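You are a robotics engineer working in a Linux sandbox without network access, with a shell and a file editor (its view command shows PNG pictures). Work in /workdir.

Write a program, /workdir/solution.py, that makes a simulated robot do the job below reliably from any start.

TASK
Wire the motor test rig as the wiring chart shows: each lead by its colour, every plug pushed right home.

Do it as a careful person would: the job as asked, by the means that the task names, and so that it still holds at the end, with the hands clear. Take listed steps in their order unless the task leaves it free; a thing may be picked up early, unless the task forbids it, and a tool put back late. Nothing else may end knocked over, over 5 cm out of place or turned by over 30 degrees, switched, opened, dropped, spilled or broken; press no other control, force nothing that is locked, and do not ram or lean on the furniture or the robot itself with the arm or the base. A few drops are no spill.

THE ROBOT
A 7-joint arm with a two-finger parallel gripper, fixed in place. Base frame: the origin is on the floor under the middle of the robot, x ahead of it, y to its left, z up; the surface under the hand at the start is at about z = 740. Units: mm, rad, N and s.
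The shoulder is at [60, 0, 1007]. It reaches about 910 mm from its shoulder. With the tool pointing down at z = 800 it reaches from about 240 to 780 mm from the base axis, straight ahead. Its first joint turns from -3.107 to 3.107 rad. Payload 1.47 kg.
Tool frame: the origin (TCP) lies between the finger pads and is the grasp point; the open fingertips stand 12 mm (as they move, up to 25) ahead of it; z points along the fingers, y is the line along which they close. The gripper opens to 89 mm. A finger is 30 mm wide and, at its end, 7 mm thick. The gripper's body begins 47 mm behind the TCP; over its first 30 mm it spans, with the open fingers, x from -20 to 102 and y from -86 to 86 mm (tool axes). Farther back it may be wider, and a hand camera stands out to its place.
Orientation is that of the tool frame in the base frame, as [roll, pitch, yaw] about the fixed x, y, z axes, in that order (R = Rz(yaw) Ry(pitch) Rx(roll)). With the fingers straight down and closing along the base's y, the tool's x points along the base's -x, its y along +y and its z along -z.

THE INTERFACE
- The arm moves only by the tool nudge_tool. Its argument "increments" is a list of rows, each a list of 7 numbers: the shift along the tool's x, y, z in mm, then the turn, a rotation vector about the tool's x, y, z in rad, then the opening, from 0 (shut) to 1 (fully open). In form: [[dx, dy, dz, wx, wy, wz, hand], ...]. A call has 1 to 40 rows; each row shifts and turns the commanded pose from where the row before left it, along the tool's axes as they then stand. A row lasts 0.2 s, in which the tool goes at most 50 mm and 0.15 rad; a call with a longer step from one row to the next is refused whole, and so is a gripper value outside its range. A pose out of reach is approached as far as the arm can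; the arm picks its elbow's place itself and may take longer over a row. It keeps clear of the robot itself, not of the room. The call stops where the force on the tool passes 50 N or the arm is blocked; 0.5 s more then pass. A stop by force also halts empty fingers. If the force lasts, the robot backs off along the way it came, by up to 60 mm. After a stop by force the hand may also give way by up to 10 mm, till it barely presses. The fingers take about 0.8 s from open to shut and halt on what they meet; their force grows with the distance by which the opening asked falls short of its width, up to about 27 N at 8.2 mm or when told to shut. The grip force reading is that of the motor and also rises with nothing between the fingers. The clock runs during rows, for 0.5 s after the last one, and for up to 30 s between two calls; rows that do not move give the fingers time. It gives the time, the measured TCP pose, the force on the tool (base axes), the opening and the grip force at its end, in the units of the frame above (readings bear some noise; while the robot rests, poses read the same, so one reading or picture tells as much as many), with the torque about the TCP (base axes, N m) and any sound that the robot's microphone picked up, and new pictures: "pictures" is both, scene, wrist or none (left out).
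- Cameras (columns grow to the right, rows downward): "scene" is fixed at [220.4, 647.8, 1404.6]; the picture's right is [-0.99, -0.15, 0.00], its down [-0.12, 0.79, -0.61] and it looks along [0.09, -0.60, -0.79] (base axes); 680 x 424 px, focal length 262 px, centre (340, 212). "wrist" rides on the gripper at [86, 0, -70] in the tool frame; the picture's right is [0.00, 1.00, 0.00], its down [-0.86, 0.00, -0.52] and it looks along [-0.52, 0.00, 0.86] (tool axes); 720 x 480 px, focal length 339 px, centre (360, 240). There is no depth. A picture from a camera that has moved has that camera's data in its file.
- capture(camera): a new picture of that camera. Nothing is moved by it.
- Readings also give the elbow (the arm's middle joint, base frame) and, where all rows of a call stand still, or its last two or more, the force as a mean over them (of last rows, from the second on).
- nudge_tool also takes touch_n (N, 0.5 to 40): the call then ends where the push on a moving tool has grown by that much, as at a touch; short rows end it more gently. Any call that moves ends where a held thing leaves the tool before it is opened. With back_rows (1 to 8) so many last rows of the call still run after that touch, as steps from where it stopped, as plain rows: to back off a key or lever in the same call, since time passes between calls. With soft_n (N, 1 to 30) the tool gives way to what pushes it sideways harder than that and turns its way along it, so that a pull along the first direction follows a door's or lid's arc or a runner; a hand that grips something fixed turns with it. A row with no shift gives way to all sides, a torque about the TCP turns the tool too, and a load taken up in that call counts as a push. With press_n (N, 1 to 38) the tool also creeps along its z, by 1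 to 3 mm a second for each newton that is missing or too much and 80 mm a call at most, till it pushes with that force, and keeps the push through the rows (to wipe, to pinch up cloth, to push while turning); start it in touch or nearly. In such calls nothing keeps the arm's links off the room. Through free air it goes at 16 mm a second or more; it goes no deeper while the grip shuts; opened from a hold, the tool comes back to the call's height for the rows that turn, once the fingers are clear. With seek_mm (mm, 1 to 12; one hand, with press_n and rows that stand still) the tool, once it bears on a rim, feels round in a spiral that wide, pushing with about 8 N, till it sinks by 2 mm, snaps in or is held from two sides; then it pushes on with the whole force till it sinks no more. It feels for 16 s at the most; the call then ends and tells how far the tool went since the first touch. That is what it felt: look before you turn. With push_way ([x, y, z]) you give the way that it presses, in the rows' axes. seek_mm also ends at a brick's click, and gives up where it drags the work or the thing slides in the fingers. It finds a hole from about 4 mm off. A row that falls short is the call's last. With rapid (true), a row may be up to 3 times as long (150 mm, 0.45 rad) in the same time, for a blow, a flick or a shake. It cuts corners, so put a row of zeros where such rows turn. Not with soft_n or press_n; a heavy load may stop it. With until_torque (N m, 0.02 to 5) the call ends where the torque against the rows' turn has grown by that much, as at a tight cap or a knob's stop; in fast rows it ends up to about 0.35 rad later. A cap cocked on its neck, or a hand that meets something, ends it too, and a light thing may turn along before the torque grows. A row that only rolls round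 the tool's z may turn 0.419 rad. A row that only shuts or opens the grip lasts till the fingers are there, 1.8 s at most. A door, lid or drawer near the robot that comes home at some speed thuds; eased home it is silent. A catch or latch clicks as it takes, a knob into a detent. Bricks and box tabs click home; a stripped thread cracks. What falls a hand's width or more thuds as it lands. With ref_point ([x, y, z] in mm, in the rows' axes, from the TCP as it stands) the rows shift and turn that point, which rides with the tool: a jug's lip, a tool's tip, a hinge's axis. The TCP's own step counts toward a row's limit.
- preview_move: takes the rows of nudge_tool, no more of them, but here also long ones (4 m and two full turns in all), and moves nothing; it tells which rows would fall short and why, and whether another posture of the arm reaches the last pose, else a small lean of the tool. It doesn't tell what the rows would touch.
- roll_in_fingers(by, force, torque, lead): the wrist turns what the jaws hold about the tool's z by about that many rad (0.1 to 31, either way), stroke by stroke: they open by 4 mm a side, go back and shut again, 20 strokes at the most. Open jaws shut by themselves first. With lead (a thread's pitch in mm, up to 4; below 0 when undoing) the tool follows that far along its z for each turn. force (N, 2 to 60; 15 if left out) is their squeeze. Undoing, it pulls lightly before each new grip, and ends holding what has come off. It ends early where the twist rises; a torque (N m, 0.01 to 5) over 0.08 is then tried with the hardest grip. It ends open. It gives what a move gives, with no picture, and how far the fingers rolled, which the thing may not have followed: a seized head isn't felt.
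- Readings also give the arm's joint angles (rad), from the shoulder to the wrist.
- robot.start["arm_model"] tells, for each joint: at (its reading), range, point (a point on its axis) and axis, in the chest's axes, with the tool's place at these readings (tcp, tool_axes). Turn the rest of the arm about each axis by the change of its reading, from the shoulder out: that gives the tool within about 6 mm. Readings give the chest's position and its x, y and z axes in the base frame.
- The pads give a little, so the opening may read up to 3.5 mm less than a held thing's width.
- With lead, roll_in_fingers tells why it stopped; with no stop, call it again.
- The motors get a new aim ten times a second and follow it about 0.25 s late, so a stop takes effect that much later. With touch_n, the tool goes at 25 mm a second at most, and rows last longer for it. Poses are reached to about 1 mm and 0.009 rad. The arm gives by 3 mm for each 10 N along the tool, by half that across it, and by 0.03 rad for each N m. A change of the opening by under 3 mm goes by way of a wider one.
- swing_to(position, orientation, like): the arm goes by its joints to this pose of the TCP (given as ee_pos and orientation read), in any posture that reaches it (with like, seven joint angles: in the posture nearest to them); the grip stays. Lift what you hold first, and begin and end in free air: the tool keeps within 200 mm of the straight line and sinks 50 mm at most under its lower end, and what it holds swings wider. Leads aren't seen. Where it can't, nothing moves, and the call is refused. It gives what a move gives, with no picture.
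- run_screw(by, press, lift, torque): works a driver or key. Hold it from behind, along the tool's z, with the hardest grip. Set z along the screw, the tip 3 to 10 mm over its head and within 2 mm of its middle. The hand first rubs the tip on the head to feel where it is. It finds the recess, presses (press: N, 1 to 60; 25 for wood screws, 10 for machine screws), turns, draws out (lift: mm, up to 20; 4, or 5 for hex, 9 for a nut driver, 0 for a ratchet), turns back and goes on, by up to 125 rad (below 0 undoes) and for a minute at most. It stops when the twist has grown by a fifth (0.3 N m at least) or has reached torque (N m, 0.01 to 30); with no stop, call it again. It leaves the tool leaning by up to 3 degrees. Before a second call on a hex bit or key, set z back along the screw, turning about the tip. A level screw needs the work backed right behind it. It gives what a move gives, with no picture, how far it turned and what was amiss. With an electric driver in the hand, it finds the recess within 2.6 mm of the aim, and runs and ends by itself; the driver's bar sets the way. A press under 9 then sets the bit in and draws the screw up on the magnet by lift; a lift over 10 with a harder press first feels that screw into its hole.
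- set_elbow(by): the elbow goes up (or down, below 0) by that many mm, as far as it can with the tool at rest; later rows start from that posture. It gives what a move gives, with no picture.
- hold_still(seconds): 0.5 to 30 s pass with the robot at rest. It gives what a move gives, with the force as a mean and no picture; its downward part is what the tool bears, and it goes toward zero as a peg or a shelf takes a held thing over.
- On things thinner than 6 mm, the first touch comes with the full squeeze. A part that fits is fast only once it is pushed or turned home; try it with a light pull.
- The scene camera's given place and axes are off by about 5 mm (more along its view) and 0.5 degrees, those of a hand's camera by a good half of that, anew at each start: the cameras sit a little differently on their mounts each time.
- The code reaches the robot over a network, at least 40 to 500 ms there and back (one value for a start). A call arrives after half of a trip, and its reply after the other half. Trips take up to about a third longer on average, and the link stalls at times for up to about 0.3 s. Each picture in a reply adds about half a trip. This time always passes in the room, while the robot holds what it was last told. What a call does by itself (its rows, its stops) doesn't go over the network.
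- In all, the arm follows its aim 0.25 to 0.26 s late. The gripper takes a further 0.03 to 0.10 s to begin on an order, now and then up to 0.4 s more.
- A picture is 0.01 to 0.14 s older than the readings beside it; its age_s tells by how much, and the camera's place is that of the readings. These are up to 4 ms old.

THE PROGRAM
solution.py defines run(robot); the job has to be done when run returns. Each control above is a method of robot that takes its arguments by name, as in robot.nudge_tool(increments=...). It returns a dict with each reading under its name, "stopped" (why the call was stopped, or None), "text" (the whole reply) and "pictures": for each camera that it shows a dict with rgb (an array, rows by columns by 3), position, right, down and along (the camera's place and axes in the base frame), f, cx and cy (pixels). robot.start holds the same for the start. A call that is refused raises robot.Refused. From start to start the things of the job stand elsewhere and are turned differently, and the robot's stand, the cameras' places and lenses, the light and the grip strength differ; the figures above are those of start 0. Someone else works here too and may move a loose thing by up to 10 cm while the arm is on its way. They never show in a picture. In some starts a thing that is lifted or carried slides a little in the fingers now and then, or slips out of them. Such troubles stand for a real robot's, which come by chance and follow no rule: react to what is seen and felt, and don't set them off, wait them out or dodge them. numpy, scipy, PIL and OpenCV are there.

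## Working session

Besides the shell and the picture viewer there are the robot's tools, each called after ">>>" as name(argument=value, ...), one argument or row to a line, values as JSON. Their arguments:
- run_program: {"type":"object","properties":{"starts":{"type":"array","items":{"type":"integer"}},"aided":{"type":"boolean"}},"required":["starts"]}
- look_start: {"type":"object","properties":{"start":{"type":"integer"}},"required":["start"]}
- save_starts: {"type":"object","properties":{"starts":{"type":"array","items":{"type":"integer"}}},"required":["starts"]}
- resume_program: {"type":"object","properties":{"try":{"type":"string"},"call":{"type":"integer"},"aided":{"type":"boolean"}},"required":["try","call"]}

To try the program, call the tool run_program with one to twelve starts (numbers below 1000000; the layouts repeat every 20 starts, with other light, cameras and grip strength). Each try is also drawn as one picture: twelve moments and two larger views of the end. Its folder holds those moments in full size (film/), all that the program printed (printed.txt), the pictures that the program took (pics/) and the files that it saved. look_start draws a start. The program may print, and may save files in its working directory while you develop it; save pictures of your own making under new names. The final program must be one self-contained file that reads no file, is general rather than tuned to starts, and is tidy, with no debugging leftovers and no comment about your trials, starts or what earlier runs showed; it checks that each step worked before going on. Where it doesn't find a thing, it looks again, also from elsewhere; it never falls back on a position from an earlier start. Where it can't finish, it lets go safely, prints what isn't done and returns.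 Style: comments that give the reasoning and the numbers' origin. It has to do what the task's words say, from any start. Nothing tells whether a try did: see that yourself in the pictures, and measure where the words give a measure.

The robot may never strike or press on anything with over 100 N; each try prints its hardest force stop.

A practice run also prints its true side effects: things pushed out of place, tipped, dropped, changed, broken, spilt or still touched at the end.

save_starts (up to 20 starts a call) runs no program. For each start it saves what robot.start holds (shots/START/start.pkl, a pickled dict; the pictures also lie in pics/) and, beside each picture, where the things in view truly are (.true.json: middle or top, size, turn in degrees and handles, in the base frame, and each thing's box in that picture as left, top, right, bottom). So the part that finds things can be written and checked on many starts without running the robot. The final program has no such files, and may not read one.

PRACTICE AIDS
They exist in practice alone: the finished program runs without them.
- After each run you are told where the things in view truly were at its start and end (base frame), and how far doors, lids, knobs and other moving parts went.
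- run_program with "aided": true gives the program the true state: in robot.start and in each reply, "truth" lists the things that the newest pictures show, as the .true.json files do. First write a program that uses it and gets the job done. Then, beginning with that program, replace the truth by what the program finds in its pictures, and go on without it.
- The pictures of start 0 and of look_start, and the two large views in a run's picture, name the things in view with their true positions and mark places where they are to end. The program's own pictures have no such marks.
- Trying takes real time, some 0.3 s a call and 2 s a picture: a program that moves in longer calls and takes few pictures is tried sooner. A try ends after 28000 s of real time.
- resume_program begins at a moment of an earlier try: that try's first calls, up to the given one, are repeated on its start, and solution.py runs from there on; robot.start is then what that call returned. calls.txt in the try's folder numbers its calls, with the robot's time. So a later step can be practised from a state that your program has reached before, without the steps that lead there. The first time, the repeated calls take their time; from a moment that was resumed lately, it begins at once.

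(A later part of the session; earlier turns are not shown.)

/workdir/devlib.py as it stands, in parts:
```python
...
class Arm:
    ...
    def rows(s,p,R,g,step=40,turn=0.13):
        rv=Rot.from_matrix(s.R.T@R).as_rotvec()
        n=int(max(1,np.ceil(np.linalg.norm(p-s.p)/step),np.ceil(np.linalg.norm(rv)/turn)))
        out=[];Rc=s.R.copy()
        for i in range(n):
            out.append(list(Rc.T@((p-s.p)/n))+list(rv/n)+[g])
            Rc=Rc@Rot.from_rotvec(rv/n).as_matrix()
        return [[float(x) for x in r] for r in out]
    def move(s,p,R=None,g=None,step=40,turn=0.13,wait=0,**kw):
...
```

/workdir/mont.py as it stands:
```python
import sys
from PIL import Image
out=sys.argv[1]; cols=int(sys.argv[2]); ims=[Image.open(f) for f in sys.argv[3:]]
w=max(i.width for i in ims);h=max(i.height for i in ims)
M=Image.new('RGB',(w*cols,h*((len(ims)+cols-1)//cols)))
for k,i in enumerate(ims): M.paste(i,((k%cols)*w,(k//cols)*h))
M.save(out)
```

```bash
cd /workdir; cut -c1-220 runs/004_start0/printed.txt | grep -v -e '^chest' -e '^elbow' -e '3.20e+01' | head -100; ls runs/004_start0/pics/*wrist.png; F=($(ls runs/004_start0/pics/*wrist.png)); python3 mont.py /tmp/a.png 2 ${F[2]} ${F[3]} ${F[5]} ${F[8]} ${F[-4]} ${F[-1]}
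```

```text
move [338.  422.8 900. ] err [2.  3.  0.4] [ 0.001  0.005 -0.002] F [0.7, -0.1, 0.2] w 12.4 None [1.302, 0.215, -0.332, 1.986, 0.087, 0.958, -3.002]
move [338.  422.8 790. ] err [1.1 0.5 0.8] [-0.004  0.004 -0.   ] F [0.4, -0.3, 0.5] w 12.4 None [1.253, 0.4, -0.274, 2.086, 0.175, 0.679, -3.063]
move [338.  422.8 760. ] err [ 0.1  0.3 17.3] [-0.002  0.004 -0.   ] F [-0.2, -0.5, -0.2] w 11.9 stopped in row 16: the force on the tool changed by as much as was asked; the commanded pose now lies on the row's line, as
touch 12 [-1.000e-01  3.520e+01  7.773e+02] [-0.2, -0.5, -0.2] 11.9
time: 9.3
ee_pos: [338.2, 423.2, 777.4]
orientation: [3.138, -0.004, -2.356]
contact_force: [1.3, -1.0, 0.7]
mean force: [-0.22, 0.2, 0.26]
torque: [0.01, 0.02, 0.01]
gripper_width: 11.9
grip_force: 0.1
joint angles: [1.206, 0.424, -0.222, 2.093, 0.157, 0.644, -3.051]
move [338.  422.8 790. ] err [-0.4 -0.1 -0.7] [ 0.002 -0.003 -0.   ] F [-0.3, -0.2, 1.0] w 30.1 None [1.215, 0.393, -0.229, 2.098, 0.136, 0.661, -3.032]
move [338.  422.8 760. ] err [-0.5  0.1 16.7] [ 0.002 -0.003 -0.   ] F [-0.1, -0.3, 1.4] w 30.1 stopped in row 16: the force on the tool changed by as much as was asked; the commanded pose now lies on the row's line, as 
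touch 30 [-4.000e-01  3.460e+01  7.767e+02] [-0.1, -0.3, 1.4] 30.1
time: 16.0
ee_pos: [337.6, 423.0, 776.7]
orientation: [-3.14, 0.003, -2.356]
contact_force: [0.5, -0.3, 0.5]
mean force: [-0.21, -0.28, 0.09]
torque: [0.03, 0.03, 0.02]
gripper_width: 30.4
grip_force: 0.0
joint angles: [1.154, 0.415, -0.166, 2.101, 0.108, 0.63, -3.012]
move [338.  422.8 800. ] err [ 0.2 -0.7 -0.4] [0. 0. 0.] F [0.0, 0.0, 0.1] w 28.4 None [1.152, 0.365, -0.168, 2.096, 0.089, 0.684, -3.002]
move [331.7 371.2 800. ] err [ 0.3 -0.2 -0.2] [0. 0. 0.] F [-0.8, 0.4, 0.2] w 28.4 None [1.115, 0.243, -0.175, 2.278, 0.066, 0.623, -3.037]
move [331.7 371.2 779.7] err [-0.4 -0.2  0.1] [ 0.     0.001 -0.   ] F [0.1, 0.2, 0.2] w 28.4 None [1.105, 0.291, -0.161, 2.285, 0.08, 0.569, -3.044]
move [331.7 371.2 779.7] err [ 0.5 -0.   0.2] [0. 0. 0.] F [-0.2, 0.8, 0.2] w 11.9 None [1.103, 0.291, -0.161, 2.283, 0.08, 0.569, -3.046]
time: 21.9
ee_pos: [332.2, 371.2, 779.9]
orientation: [-3.14, 0.003, -2.356]
contact_force: [-0.2, 0.8, 0.2]
mean force: [-0.21, -0.02, 0.44]
torque: [0.03, 0.01, -0.03]
gripper_width: 11.9
grip_force: 26.8
joint angles: [1.103, 0.291, -0.161, 2.283, 0.08, 0.569, -3.046]
joints allow a turn about the tool's z of: [6.283, 0.0]
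    black test plug [ 3.24e+01 -3.00e-01  7.58e+02] -45.0 90 [752.0, 764.0]
move [331.7 371.2 816.2] err [ 0.1 -0.   0.6] [0. 0. 0.] F [0.2, -1.3, 0.6] w 11.9 None [1.101, 0.204, -0.162, 2.271, 0.049, 0.668, -3.023]
    black test plug [ 3.24e+01 -3.00e-01  7.95e+02] -45.0 90 [789.0, 801.0]
move [375.5 378.3 816.2] err [0.4 1.1 0.1] [0. 0. 0.] F [-0.4, 0.8, -0.6] w 11.9 None [0.922, 0.295, -0.045, 2.138, 0.016, 0.707, -3.061]
    black test plug [ 57.8  36.5 794. ] -45.0 90 [788.0, 801.0]
move [379.8 382.5 816.2] err [-0.3  1.1 -0.2] [0. 0. 0.] F [0.9, -0.3, -0.1] w 11.9 None [0.92, 0.311, -0.044, 2.115, 0.016, 0.714, -3.061]
[ 57.1  36.6 816. ] [-0.23, -0.25, -0.12] [-0.01, 0.02, -0.03] []
    black test plug [ 57.8  42.1 794. ] -45.0 90 [788.0, 800.0]
move [381.2 384.  816.2] err [-0.5  0.8 -0.2] [0. 0. 0.] F [0.5, -0.1, -0.7] w 11.9 None [0.918, 0.314, -0.042, 2.108, 0.016, 0.716, -3.061]
[ 57.1  38.3 816. ] [-0.21, -0.07, -0.43] [0.01, 0.02, 0.02] []
    black test plug [ 57.1  44.3 794. ] -45.0 90 [788.0, 800.0]
move [382.6 385.4 816.2] err [-0.7 -0.3 -0.2] [0. 0. 0.] F [0.4, 0.2, -0.7] w 11.9 None [0.916, 0.318, -0.044, 2.105, 0.016, 0.717, -3.063]
[ 57.7  39.3 816. ] [0.15, 0.1, -0.31] [-0.03, 0.0, 0.0] []
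    black test plug [ 57.8  45.  794. ] -45.0 90 [788.0, 800.0]
move [384.  386.8 816.2] err [-0.  -0.3 -0.1] [0. 0. 0.] F [0.6, -0.5, -0.8] w 11.9 None [0.915, 0.325, -0.042, 2.096, 0.016, 0.721, -3.065]
[ 58.2  41.8 816.1] [-0.31, 0.27, -0.16] [0.04, -0.01, -0.01] []
    black test plug [ 58.5  47.1 794. ] -45.0 90 [788.0, 800.0]
move [385.4 388.2 816.2] err [ 0.6 -0.6 -0.3] [0.002 0.001 0.002] F [-0.6, -1.8, 0.4] w 11.9 None [0.915, 0.33, -0.042, 2.086, 0.016, 0.724, -3.065]
[ 58.8  44.  815.9] [-0.54, -2.22, 0.2] [-0.03, 0.02, -0.03] []
    black test plug [ 59.3  49.2 794. ] -45.0 90 [788.0, 800.0]
move [386.8 389.6 816.2] err [-0.4 -1.3 -0.2] [0.002 0.003 0.002] F [-1.7, -3.6, 1.0] w 11.9 None [0.915, 0.333, -0.044, 2.079, 0.016, 0.728, -3.061]
[ 58.6  44.8 816. ] [-0.85, -3.73, 0.88] [-0.04, 0.01, -0.09] []
    black test plug [ 58.5  49.9 794. ] -45.0 90 [788.0, 800.0]
move [388.3 391.  816.2] err [-0.2 -0.9 -0.5] [0.002 0.003 0.002] F [-0.8, -3.3, 1.8] w 11.9 None [0.913, 0.34, -0.042, 2.07, 0.014, 0.731, -3.063]
[ 58.5  47.2 815.7] [-0.58, -3.2, 1.13] [-0.04, -0.02, -0.08] []
    black test plug [ 58.5  52.8 794. ] -45.0 90 [788.0, 800.0]
move [389.7 392.4 816.2] err [-0.7 -1.8 -0.3] [0.002 0.003 0.002] F [-2.1, -5.1, 2.1] w 11.9 None [0.913, 0.344, -0.042, 2.063, 0.014, 0.735, -3.063]
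[ 58.8  48.2 815.9] [-1.97, -4.69, 2.04] [-0.05, -0.03, -0.06] []
    black test plug [ 59.3  53.5 794. ] -45.0 90 [788.0, 800.0]
move [391.1 393.9 816.2] err [-1.4 -2.4 -0.3] [0.004 0.008 0.004] F [-2.9, -5.1, 1.7] w 11.9 None [0.911, 0.349, -0.042, 2.054, 0.014, 0.744, -3.061]
[ 58.7  49.4 815.9] [-2.87, -6.68, 1.79] [-0.12, 0.04, -0.08] []
    black test plug [ 59.3  54.9 794. ] -45.0 90 [788.0, 800.0]
move [392.5 395.3 816.2] err [-0.9 -1.9 -0.3] [0.002 0.006 0.002] F [-3.5, -6.1, 2.5] w 11.9 None [0.909, 0.356, -0.04, 2.046, 0.016, 0.745, -3.063]
[ 58.7  52.  815.9] [-5.06, -8.05, 3.34] [-0.1, 0.05, -0.04] []
    black test plug [-31.3   1.1 758. ] -39.0 90 [752.0, 764.0]
    black test plug [ 58.5  57.  794. ] -45.0 90 [788.0, 800.0]
move [393.9 396.7 816.2] err [-1.4 -2.8 -0.4] [0.002 0.006 0.002] F [-4.4, -6.7, 3.9] w 11.9 None [0.909, 0.36, -0.04, 2.04, 0.016, 0.747, -3.065]
[ 59.   53.  815.8] [-4.22, -6.64, 3.07] [-0.08, 0.07, -0.06] []
    black test plug [-31.3   1.1 758. ] -39.0 90 [752.0, 764.0]
    black test plug [ 58.5  58.4 794. ] -45.0 90 [788.0, 800.0]
time: 41.2
ee_pos: [392.5, 393.9, 815.8]
orientation: [-3.138, -0.003, -2.358]
contact_force: [-4.4, -6.7, 3.9]
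mean force: [-4.22, -6.64, 3.07]
torque: [-0.08, 0.07, -0.06]
gripper_width: 11.9
grip_force: 27.5
joint angles: [0.909, 0.36, -0.04, 2.04, 0.016, 0.747, -3.065]
joints allow a turn about the tool's z of: [6.283, 0.0]
heard: snap
move [393.9 396.7 816.2] err [-1.4 -2.8 -0.3] [0.002 0.006 0.002] F [0.1, -0.2, -0.2] w 22.1 None [0.909, 0.36, -0.038, 2.04, 0.014, 0.747, -3.063]
    black test plug [-31.3   1.1 758. ] -39.0 90 [752.0, 764.0]
    black test plug [ 58.5  58.4 794. ] -45.0 90 [788.0, 800.0]
move [393.9 396.7 856.2] err [-0.4  1.   0.2] [-0.005  0.001  0.002] F [0.2, 0.1, 0.5] w 22.1 None [0.897, 0.293, -0.028, 2.004, 0.014, 0.843, -3.063]
    black test plug [-31.3   1.1 758. ] -38.0 90 [752.0, 764.0]
    black test plug [ 58.5  58.4 794. ] -45.0 90 [788.0, 800.0]
move [313.3 398.1 900. ] err [0.5 0.5 1.7] [-0.001 -0.004  0.002] F [0.1, 0.4, 0.4] w 88.8 None [0.965, 0.082, 0.038, 2.143, -0.005, 0.911, -2.916]
    black test plug [-31.3   1.1 758. ] -38.0 90 [752.0, 764.0]
    black test plug [ 58.5  58.4 794. ] -45.0 90 [788.0, 800.0]
runs/004_start0/pics/000_wrist.png
runs/004_start0/pics/011_wrist.png
runs/004_start0/pics/012_wrist.png
runs/004_start0/pics/014_wrist.png
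runs/004_start0/pics/015_wrist.png
runs/004_start0/pics/016_wrist.png
runs/004_start0/pics/018_wrist.png
runs/004_start0/pics/019_wrist.png
runs/004_start0/pics/020_wrist.png
runs/004_start0/pics/021_wrist.png
runs/004_start0/pics/023_wrist.png
runs/004_start0/pics/024_wrist.png
runs/004_start0/pics/025_wrist.png
runs/004_start0/pics/026_wrist.png
runs/004_start0/pics/028_wrist.png
runs/004_start0/pics/029_wrist.png
runs/004_start0/pics/030_wrist.png
runs/004_start0/pics/031_wrist.png
runs/004_start0/pics/033_wrist.png
runs/004_start0/pics/034_wrist.png
```

View /tmp/a.png

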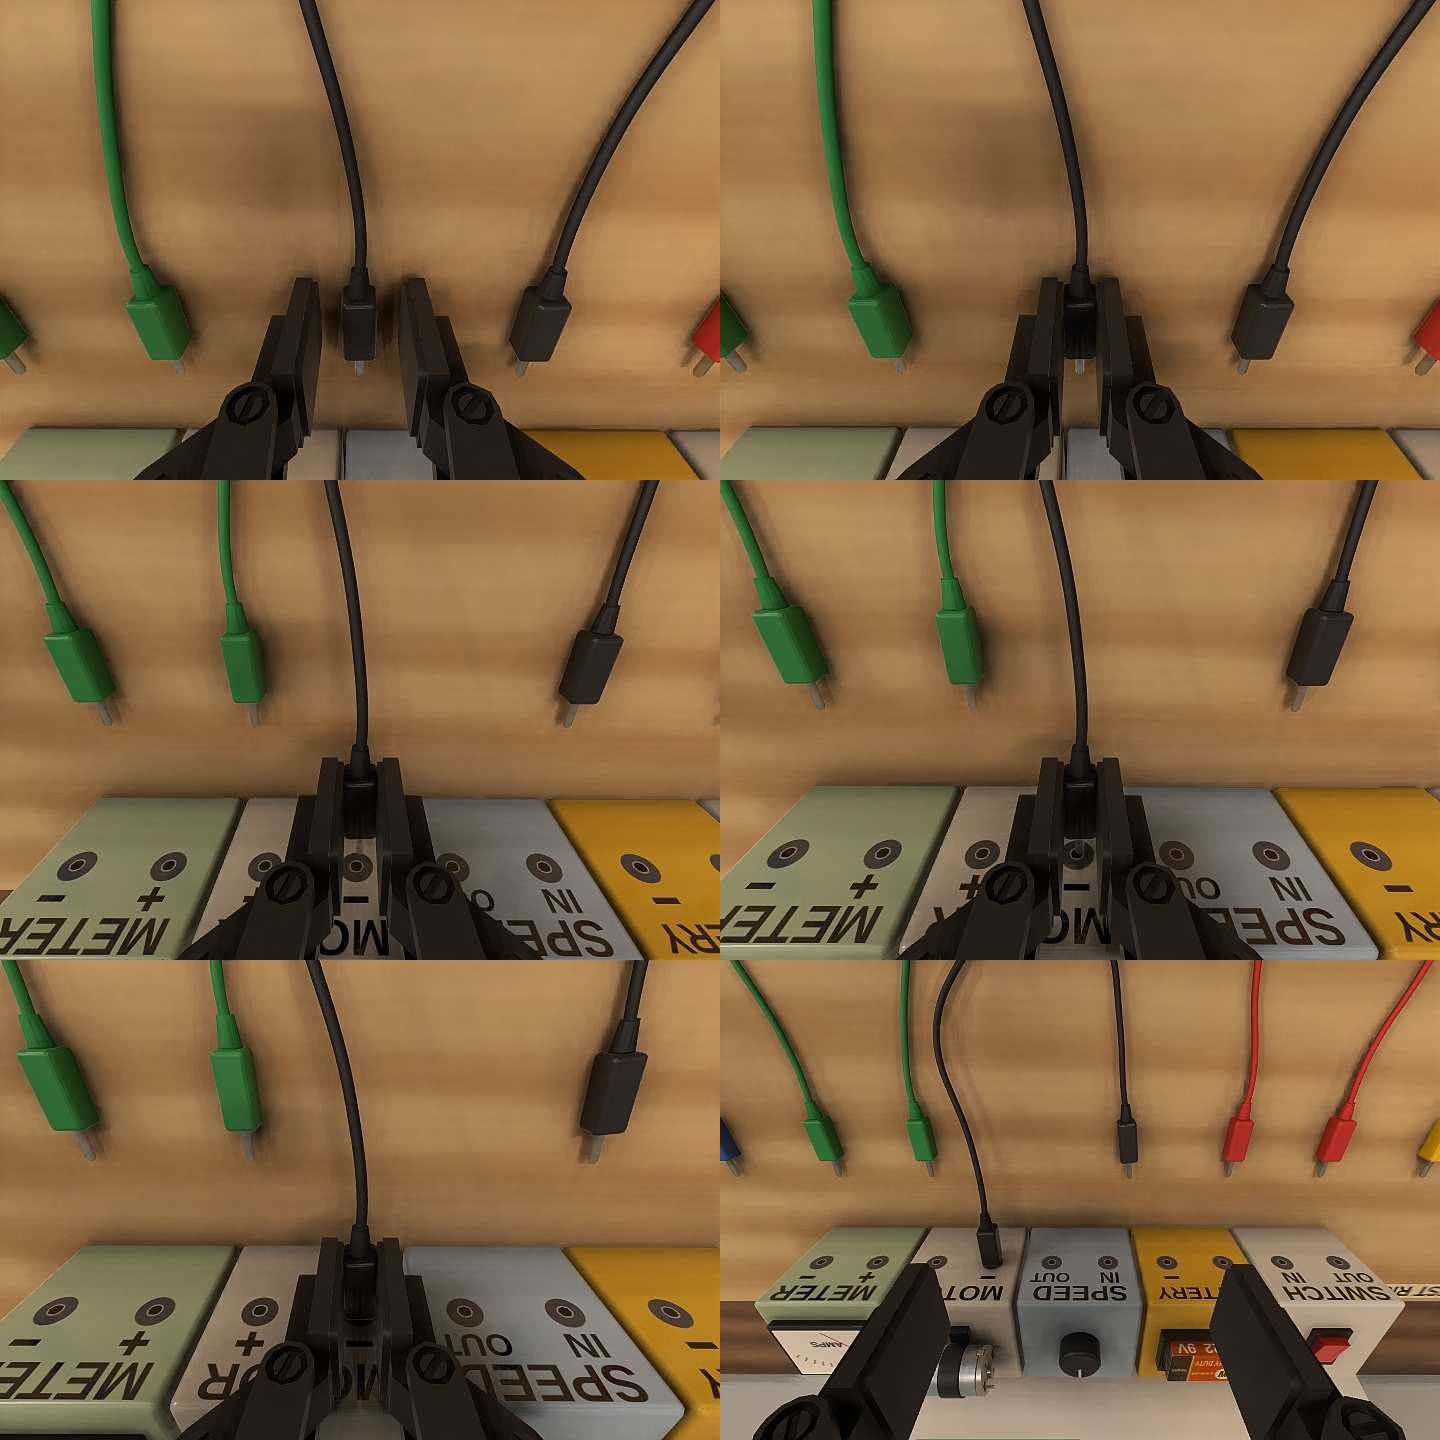

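View /workdir/runs/004_start0/film.png

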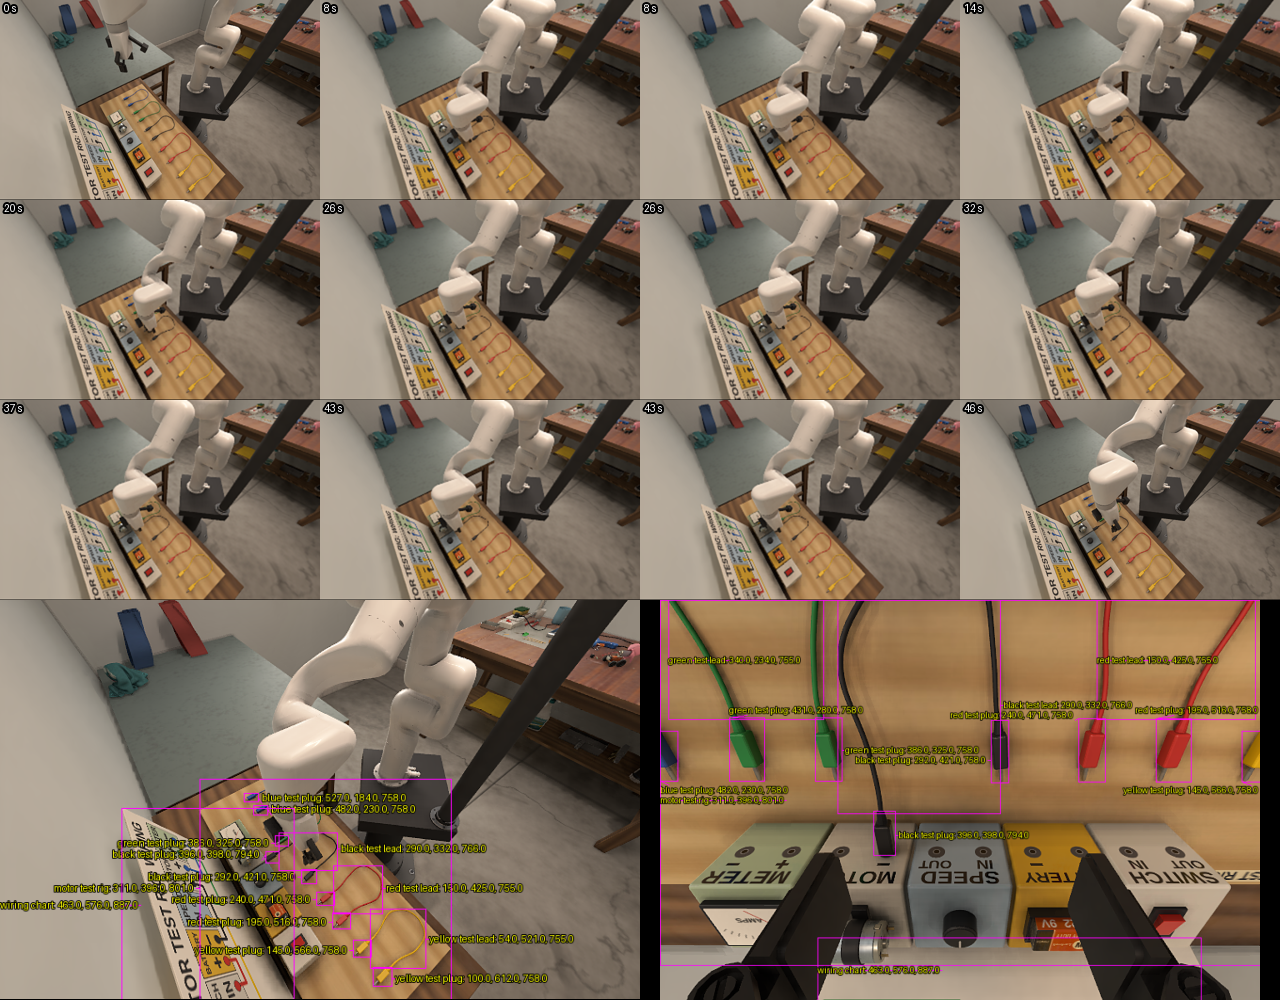

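```bash
cd /workdir; cat > ex3.py <<'E'
def run(robot):
    a=Arm(robot)
    T=[x for x in robot.start['truth'] if 'plug' in x['name']]
    c=np.mean([x['centre'] for x in T],0); ya=np.radians(T[0]['yaw'])
    u=np.array([np.cos(ya),np.sin(ya),0]);v=np.array([-u[1],u[0],0]);z=np.array([0,0,1.])
    def W(U,V,Z): return np.array([c[0],c[1],0])+U*u+V*v+Z*z
    def Rt(tilt,yaw=0):
        zt=-z*np.cos(tilt)+v*np.sin(tilt); yt=-u
        return Rot.from_rotvec(z*yaw).as_matrix()@np.column_stack([np.cross(yt,zt),yt,zt])
    print(robot.start['joint angles'])
    for U,V,Z,t,y in [(0,-60,1000,0.3,0),(0,0,880,0,0),(-175,50,880,0,0),(-302,0,820,0,0),(-302,0,820,0,.6),(-302,0,820,0,-.6),(0,0,820,0,0),(0,0,820,0,.7),(0,0,820,0,-.7),(175,20,820,0,0),(302,0,820,0,0),(302,0,820,0,.6),(302,0,820,0,-.6),(0,0,820,0,0)]:
        print((U,V,Z,t,y))
        p=robot.preview_move(increments=a.rows(W(U,V,Z),Rt(t,y),a.g));print('  PRE',{k:x for k,x in p.items() if k!='pictures'})
        t0=a.last['time'];n=len(a.rows(W(U,V,Z),Rt(t,y),a.g))
        r=a.move(W(U,V,Z),Rt(t,y),wait=1,g=.3)
        print('   dt',round(r['time']-t0,1),n*.2+.7,r['elbow'],[l for l in r['text'].split('\n')[10:] if 'chest' not in l])
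E
cat devlib.py ex3.py > solution.py
```

```text
(no output)
```

>>> run_program(
  starts=[1,2,10],
  aided=true,
)

```text
start 1: the program ran to its end; ended at 33 s after 28 calls; force stops 1, the hardest at 50 N; side effects: rig is still touched; picture: runs/005_start1/film.png
truly, at the start (base frame, mm): red test lead middle [135.0, 434.0, 755.0]; red test plug middle [179.0, 525.0, 758.0], turned -45.0 degrees; red test plug middle [225.0, 480.0, 758.0], turned -45.0 degrees; yellow test lead middle [38.0, 528.0, 755.0]; yellow test plug middle [83.0, 620.0, 758.0], turned -45.0 degrees; yellow test plug middle [129.0, 575.0, 758.0], turned -45.0 degrees; green test lead middle [327.0, 244.0, 755.0]; green test plug middle [372.0, 336.0, 758.0], turned -45.0 degrees; green test plug middle [418.0, 291.0, 758.0], turned -45.0 degrees; blue test lead middle [424.0, 150.0, 755.0]; blue test plug middle [468.0, 241.0, 758.0], turned -45.0 degrees; blue test plug middle [514.0, 196.0, 758.0], turned -45.0 degrees; black test lead middle [231.0, 339.0, 755.0]; black test plug middle [276.0, 430.0, 758.0], turned -45.0 degrees; black test plug middle [321.0, 385.0, 758.0], turned -45.0 degrees
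truly, at the end (base frame, mm): red test lead middle [135.0, 441.0, 755.0]; red test plug middle [180.0, 532.0, 758.0], turned -44.0 degrees; red test plug middle [226.0, 488.0, 758.0], turned -44.0 degrees; yellow test lead middle [38.0, 535.0, 755.0]; yellow test plug middle [83.0, 627.0, 758.0], turned -45.0 degrees; yellow test plug middle [129.0, 582.0, 758.0], turned -44.0 degrees; green test lead middle [328.0, 253.0, 755.0]; green test plug middle [373.0, 344.0, 758.0], turned -44.0 degrees; green test plug middle [419.0, 299.0, 758.0], turned -45.0 degrees; blue test lead middle [425.0, 158.0, 755.0]; blue test plug middle [515.0, 205.0, 758.0], turned -45.0 degrees; black test lead middle [230.0, 349.0, 755.0]; black test plug middle [276.0, 438.0, 758.0], turned -45.0 degrees; black test plug middle [321.0, 396.0, 758.0], turned -47.0 degrees; motor test rig middle [297.0, 415.0, 801.0], turned -44.0 degrees; wiring chart middle [473.0, 558.0, 887.0], turned -45.0 degrees
rners': [[-16.0, 520.0, 754.0], [27.0, 476.0, 754.0], [112.0, 558.0, 758.0], [66.0, 603.0, 758.0]], 'top_z': 758.0}, {'name': 'yellow test plug', 'centre': [83.0, 620.0, 758.0], 'size': [12.0, 12.0, 52.0], 'yaw': -45.0, 'tilt': 90, 'foot_top_z': [752.0, 764.0]}, {'name': 'yellow test plug', 'centre': [129.0, 575.0, 758.0], 'size': [12.0, 12.0, 52.0], 'yaw': -45.0, 'tilt': 90, 'foot_top_z': [752.0, 764.0]}, {'name': 'green test lead', 'centre': [327.0, 244.0, 755.0], 'corners': [[273.0, 245.0, 754.0], [324.0, 190.0, 754.0], [401.0, 274.0, 758.0], [355.0, 319.0, 758.0]], 'top_z': 758.0}, {'name': 'green test plug', 'centre': [372.0, 336.0, 758.0], 'size': [12.0, 12.0, 52.0], 'yaw': -45.0, 'tilt': 90, 'foot_top_z': [752.0, 764.0]}, {'name': 'green test plug', 'centre': [418.0, 291.0, 758.0],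 'size': [12.0, 12.0, 52.0], 'yaw': -45.0, 'tilt': 90, 'foot_top_z': [752.0, 764.0]}, {'name': 'blue test lead', 'centre': [424.0, 150.0, 755.0], 'corners': [[372.0, 141.0, 754.0], [425.0, 95.0, 754.0], [497.0, 179.0, 758.0], [451.0, 224.0, 758.0]], 'top_z': 758.0}, {'name': 'blue test plug', 'centre': [468.0, 241.0, 758.0], 'size': [12.0, 12.0, 52.0], 'yaw': -45.0, 'tilt': 90, 'foot_top_z': [752.0, 764.0]}, {'name': 'blue test plug', 'centre': [514.0, 196.0, 758.0], 'size': [12.0, 12.0, 52.0], 'yaw': -45.0, 'tilt': 90, 'foot_top_z': [752.0, 764.0]}, {'name': 'black test lead', 'centre': [231.0, 339.0, 755.0], 'corners': [[177.0, 339.0, 754.0], [228.0, 284.0, 754.0], [304.0, 368.0, 758.0], [259.0, 413.0, 758.0]], 'top_z': 758.0}, {'name': 'black test plug', 'centre': [276.0, 430.0, 758.0], 'size': [12.0, 12.0, 52.0], 'yaw': -45.0, 'tilt': 90, 'foot_top_z': [752.0, 764.0]}, {'name': 'black test plug', 'centre': [321.0, 385.0, 758.0], 'size': [12.0, 12.0, 52.0], 'yaw': -45.0, 'tilt': 90, 'foot_top_z': [752.0, 764.0]}, {'name': 'motor test rig', 'centre': [296.0, 406.0, 801.0], 'size': [720.0, 320.0, 122.0], 'yaw': -45.0, 'tilt': 0, 'foot_top_z': [740.0, 862.0]}]}
move [298.5 407.9 820. ] err [65.9 18.6 -2.1] [0.001 0.002 0.283] F [-1.4, -1.4, 1.5] w 22.0 stopped in row 9: the force on the tool passed its limit at 50 N (the readings are from after the stop); the commanded pose is now the measured one [-0.154, 1.595, 1.731, 1.894, -1.543, 1.733, -1.904]
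   dt 2.4 2.3 [360.8, 7.4, 1007.7] ['stops so far: 1, the hardest at 50 N', 'stopped in row 9: the force on the tool passed its limit at 50 N (the readings are from after the stop); the commanded pose is now the measured one']

start 2: the program ran to its end; ended at 35 s after 28 calls; force stops 1, the hardest at 56 N; side effects: none; picture: runs/005_start2/film.png
truly, at the start (base frame, mm): red test lead middle [291.0, 496.0, 755.0]; red test plug middle [337.0, 587.0, 758.0], turned -45.0 degrees; red test plug middle [382.0, 542.0, 758.0], turned -45.0 degrees; yellow test lead middle [195.0, 591.0, 755.0]; yellow test plug middle [241.0, 682.0, 758.0], turned -45.0 degrees; yellow test plug middle [286.0, 637.0, 758.0], turned -45.0 degrees; green test lead middle [482.0, 305.0, 755.0]; green test plug middle [527.0, 396.0, 758.0], turned -45.0 degrees; green test plug middle [573.0, 351.0, 758.0], turned -45.0 degrees; blue test lead middle [578.0, 209.0, 755.0]; blue test plug middle [623.0, 301.0, 758.0], turned -45.0 degrees; blue test plug middle [668.0, 255.0, 758.0], turned -45.0 degrees; black test lead middle [386.0, 400.0, 755.0]; black test plug middle [432.0, 491.0, 758.0], turned -45.0 degrees; black test plug middle [477.0, 446.0, 758.0], turned -45.0 degrees; motor test rig middle [453.0, 467.0, 801.0], turned -45.0 degrees
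truly, at the end (base frame, mm): yellow test lead middle [195.0, 605.0, 755.0]; green test lead middle [485.0, 325.0, 755.0]; green test plug middle [529.0, 417.0, 758.0], turned -44.0 degrees; green test plug middle [576.0, 373.0, 758.0], turned -44.0 degrees; blue test lead middle [583.0, 232.0, 755.0]; blue test plug middle [627.0, 323.0, 758.0], turned -45.0 degrees; blue test plug middle [673.0, 279.0, 758.0], turned -44.0 degrees; motor test rig middle [454.0, 487.0, 801.0], turned -44.0 degrees; wiring chart middle [618.0, 640.0, 887.0], turned -45.0 degrees; leaflet middle [692.0, 402.0, 523.0], turned -45.0 degrees
s': [[141.0, 583.0, 754.0], [183.0, 539.0, 754.0], [269.0, 620.0, 758.0], [224.0, 665.0, 758.0]], 'top_z': 758.0}, {'name': 'yellow test plug', 'centre': [241.0, 682.0, 758.0], 'size': [12.0, 12.0, 52.0], 'yaw': -45.0, 'tilt': 90, 'foot_top_z': [752.0, 764.0]}, {'name': 'yellow test plug', 'centre': [286.0, 637.0, 758.0], 'size': [12.0, 12.0, 52.0], 'yaw': -45.0, 'tilt': 90, 'foot_top_z': [752.0, 764.0]}, {'name': 'green test lead', 'centre': [482.0, 305.0, 755.0], 'corners': [[428.0, 306.0, 754.0], [478.0, 250.0, 754.0], [556.0, 334.0, 758.0], [511.0, 379.0, 758.0]], 'top_z': 758.0}, {'name': 'green test plug', 'centre': [527.0, 396.0, 758.0], 'size': [12.0, 12.0, 52.0], 'yaw': -45.0, 'tilt': 90, 'foot_top_z': [752.0, 764.0]}, {'name': 'green test plug', 'centre': [573.0, 351.0, 758.0], 'size': [12.0, 12.0, 52.0], 'yaw': -45.0, 'tilt': 90, 'foot_top_z': [752.0, 764.0]}, {'name': 'blue test lead', 'centre': [578.0, 209.0, 755.0], 'corners': [[526.0, 202.0, 754.0], [578.0, 155.0, 754.0], [651.0, 238.0, 758.0], [606.0, 284.0, 758.0]], 'top_z': 758.0}, {'name': 'blue test plug', 'centre': [623.0, 301.0, 758.0], 'size': [12.0, 12.0, 52.0], 'yaw': -45.0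, 'tilt': 90, 'foot_top_z': [752.0, 764.0]}, {'name': 'blue test plug', 'centre': [668.0, 255.0, 758.0], 'size': [12.0, 12.0, 52.0], 'yaw': -45.0, 'tilt': 90, 'foot_top_z': [752.0, 764.0]}, {'name': 'black test lead', 'centre': [386.0, 400.0, 755.0], 'corners': [[332.0, 401.0, 754.0], [383.0, 346.0, 754.0], [460.0, 429.0, 758.0], [415.0, 474.0, 758.0]], 'top_z': 758.0}, {'name': 'black test plug', 'centre': [432.0, 491.0, 758.0], 'size': [12.0, 12.0, 52.0], 'yaw': -45.0, 'tilt': 90, 'foot_top_z': [752.0, 764.0]}, {'name': 'black test plug', 'centre': [477.0, 446.0, 758.0], 'size': [12.0, 12.0, 52.0], 'yaw': -45.0, 'tilt': 90, 'foot_top_z': [752.0, 764.0]}, {'name': 'motor test rig', 'centre': [453.0, 467.0, 801.0], 'size': [720.0, 320.0, 122.0], 'yaw': -45.0, 'tilt': 0, 'foot_top_z': [740.0, 862.0]}]}
move [454.6 468.8 820. ] err [153.1 -54.9  -0.9] [0.012 0.008 0.737] F [-2.9, -3.7, 0.6] w 15.8 stopped in row 7: the force on the tool passed its limit at 56 N (the readings are from after the stop); the commanded pose is now the measured one [0.117, 1.475, 1.593, 0.96, -1.51, 1.658, -2.11]
   dt 2.6 2.3 [344.4, 85.5, 1033.7] ['stops so far: 1, the hardest at 56 N', 'stopped in row 7: the force on the tool passed its limit at 56 N (the readings are from after the stop); the commanded pose is now the measured one']

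start 10: the program ran to its end; ended at 29 s after 28 calls; force stops 1, the hardest at 50 N; side effects: none; picture: runs/005_start10/film.png
truly, at the start (base frame, mm): red test lead middle [352.0, 160.0, 755.0]; red test plug middle [449.0, 193.0, 758.0], turned -90.0 degrees; red test plug middle [449.0, 129.0, 758.0], turned -90.0 degrees; yellow test lead middle [352.0, 296.0, 755.0]; yellow test plug middle [448.0, 328.0, 758.0], turned -90.0 degrees; yellow test plug middle [449.0, 264.0, 758.0], turned -90.0 degrees; green test lead middle [353.0, -109.0, 755.0]; green test plug middle [450.0, -77.0, 758.0], turned -90.0 degrees; green test plug middle [450.0, -141.0, 758.0], turned -90.0 degrees; blue test lead middle [354.0, -245.0, 755.0]; blue test plug middle [451.0, -212.0, 758.0], turned -90.0 degrees; blue test plug middle [451.0, -276.0, 758.0], turned -90.0 degrees; black test lead middle [353.0, 26.0, 755.0]; black test plug middle [450.0, 58.0, 758.0], turned -90.0 degrees; black test plug middle [450.0, -6.0, 758.0], turned -90.0 degrees
truly, at the end (base frame, mm): red test lead middle [373.0, 145.0, 755.0]; red test plug middle [470.0, 175.0, 758.0], turned -91.0 degrees; red test plug middle [469.0, 111.0, 758.0], turned -92.0 degrees; yellow test lead middle [375.0, 281.0, 755.0]; yellow test plug middle [472.0, 310.0, 758.0], turned -93.0 degrees; yellow test plug middle [472.0, 246.0, 758.0], turned -91.0 degrees; green test lead middle [366.0, -125.0, 755.0]; green test plug middle [464.0, -94.0, 758.0], turned -91.0 degrees; green test plug middle [462.0, -158.0, 758.0], turned -91.0 degrees; blue test lead middle [363.0, -260.0, 755.0]; black test lead middle [370.0, 9.0, 755.0]; black test plug middle [467.0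, 39.0, 758.0], turned -90.0 degrees; black test plug middle [465.0, -24.0, 758.0], turned -90.0 degrees; motor test rig middle [464.0, 8.0, 801.0], turned -91.0 degrees; wiring chart middle [690.0, 7.0, 887.0], turned -90.0 degrees; leaflet middle [574.0, 225.0, 523.0], turned -90.0 degrees
2.0, 12.0, 52.0], 'yaw': -91.0, 'tilt': 90, 'foot_top_z': [752.0, 764.0]}, {'name': 'red test plug', 'centre': [469.0, 111.0, 758.0], 'size': [12.0, 12.0, 52.0], 'yaw': -92.0, 'tilt': 90, 'foot_top_z': [752.0, 764.0]}, {'name': 'yellow test lead', 'centre': [375.0, 281.0, 755.0], 'corners': [[332.0, 315.0, 754.0], [330.0, 253.0, 754.0], [448.0, 246.0, 758.0], [448.0, 312.0, 758.0]], 'top_z': 758.0}, {'name': 'yellow test plug', 'centre': [472.0, 310.0, 758.0], 'size': [12.0, 12.0, 52.0], 'yaw': -93.0, 'tilt': 90, 'foot_top_z': [752.0, 764.0]}, {'name': 'yellow test plug', 'centre': [472.0, 246.0, 758.0], 'size': [12.0, 12.0, 52.0], 'yaw': -91.0, 'tilt': 90, 'foot_top_z': [752.0, 764.0]}, {'name': 'green test lead', 'centre': [366.0, -125.0, 755.0], 'corners': [[324.0, -160.0, 754.0], [438.0, -158.0, 758.0], [440.0, -94.0, 758.0], [330.0, -86.0, 754.0]], 'top_z': 758.0}, {'name': 'green test plug', 'centre': [464.0, -94.0, 758.0], 'size': [12.0, 12.0, 52.0], 'yaw': -91.0, 'tilt': 90, 'foot_top_z': [752.0, 764.0]}, {'name': 'green test plug', 'centre': [462.0, -158.0, 758.0], 'size': [12.0, 12.0, 52.0], 'yaw': -91.0, 'tilt': 90, 'foot_top_z': [752.0, 764.0]}, {'name': 'blue test lead', 'centre': [363.0, -260.0, 755.0], 'corners': [[321.0, -228.0, 754.0], [323.0, -299.0, 754.0], [434.0, -292.0, 758.0], [436.0, -229.0, 758.0]], 'top_z': 758.0}, {'name': 'blue test plug', 'centre': [460.0, -229.0, 758.0], 'size': [12.0, 12.0, 52.0], 'yaw': -91.0, 'tilt': 90, 'foot_top_z': [752.0, 764.0]},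 {'name': 'blue test plug', 'centre': [458.0, -293.0, 758.0], 'size': [12.0, 12.0, 52.0], 'yaw': -91.0, 'tilt': 90, 'foot_top_z': [752.0, 764.0]}, {'name': 'black test lead', 'centre': [370.0, 9.0, 755.0], 'corners': [[328.0, -27.0, 754.0], [441.0, -24.0, 758.0], [443.0, 39.0, 758.0], [333.0, 48.0, 754.0]], 'top_z': 758.0}, {'name': 'black test plug', 'centre': [467.0, 39.0, 758.0], 'size': [12.0, 12.0, 52.0], 'yaw': -90.0, 'tilt': 90, 'foot_top_z': [752.0, 764.0]}, {'name': 'black test plug', 'centre': [465.0, -24.0, 758.0], 'size': [12.0, 12.0, 52.0], 'yaw': -90.0, 'tilt': 90, 'foot_top_z': [752.0, 764.0]}, {'name': 'motor test rig', 'centre': [464.0, 8.0, 801.0], 'size': [720.0, 320.0, 122.0], 'yaw': -91.0, 'tilt': 0, 'foot_top_z': [740.0, 862.0]}]}
move [449.7  26.  820. ] err [0.3 3.8 1.2] [ 0.006 -0.002 -0.004] F [-0.6, -0.2, -0.1] w 26.0 None [-1.578, -1.485, 1.415, 2.393, 1.396, 1.607, 2.299]
   dt 2.4 2.3 [113.8, 291.9, 1040.0] ['stops so far: 1, the hardest at 50 N']
```

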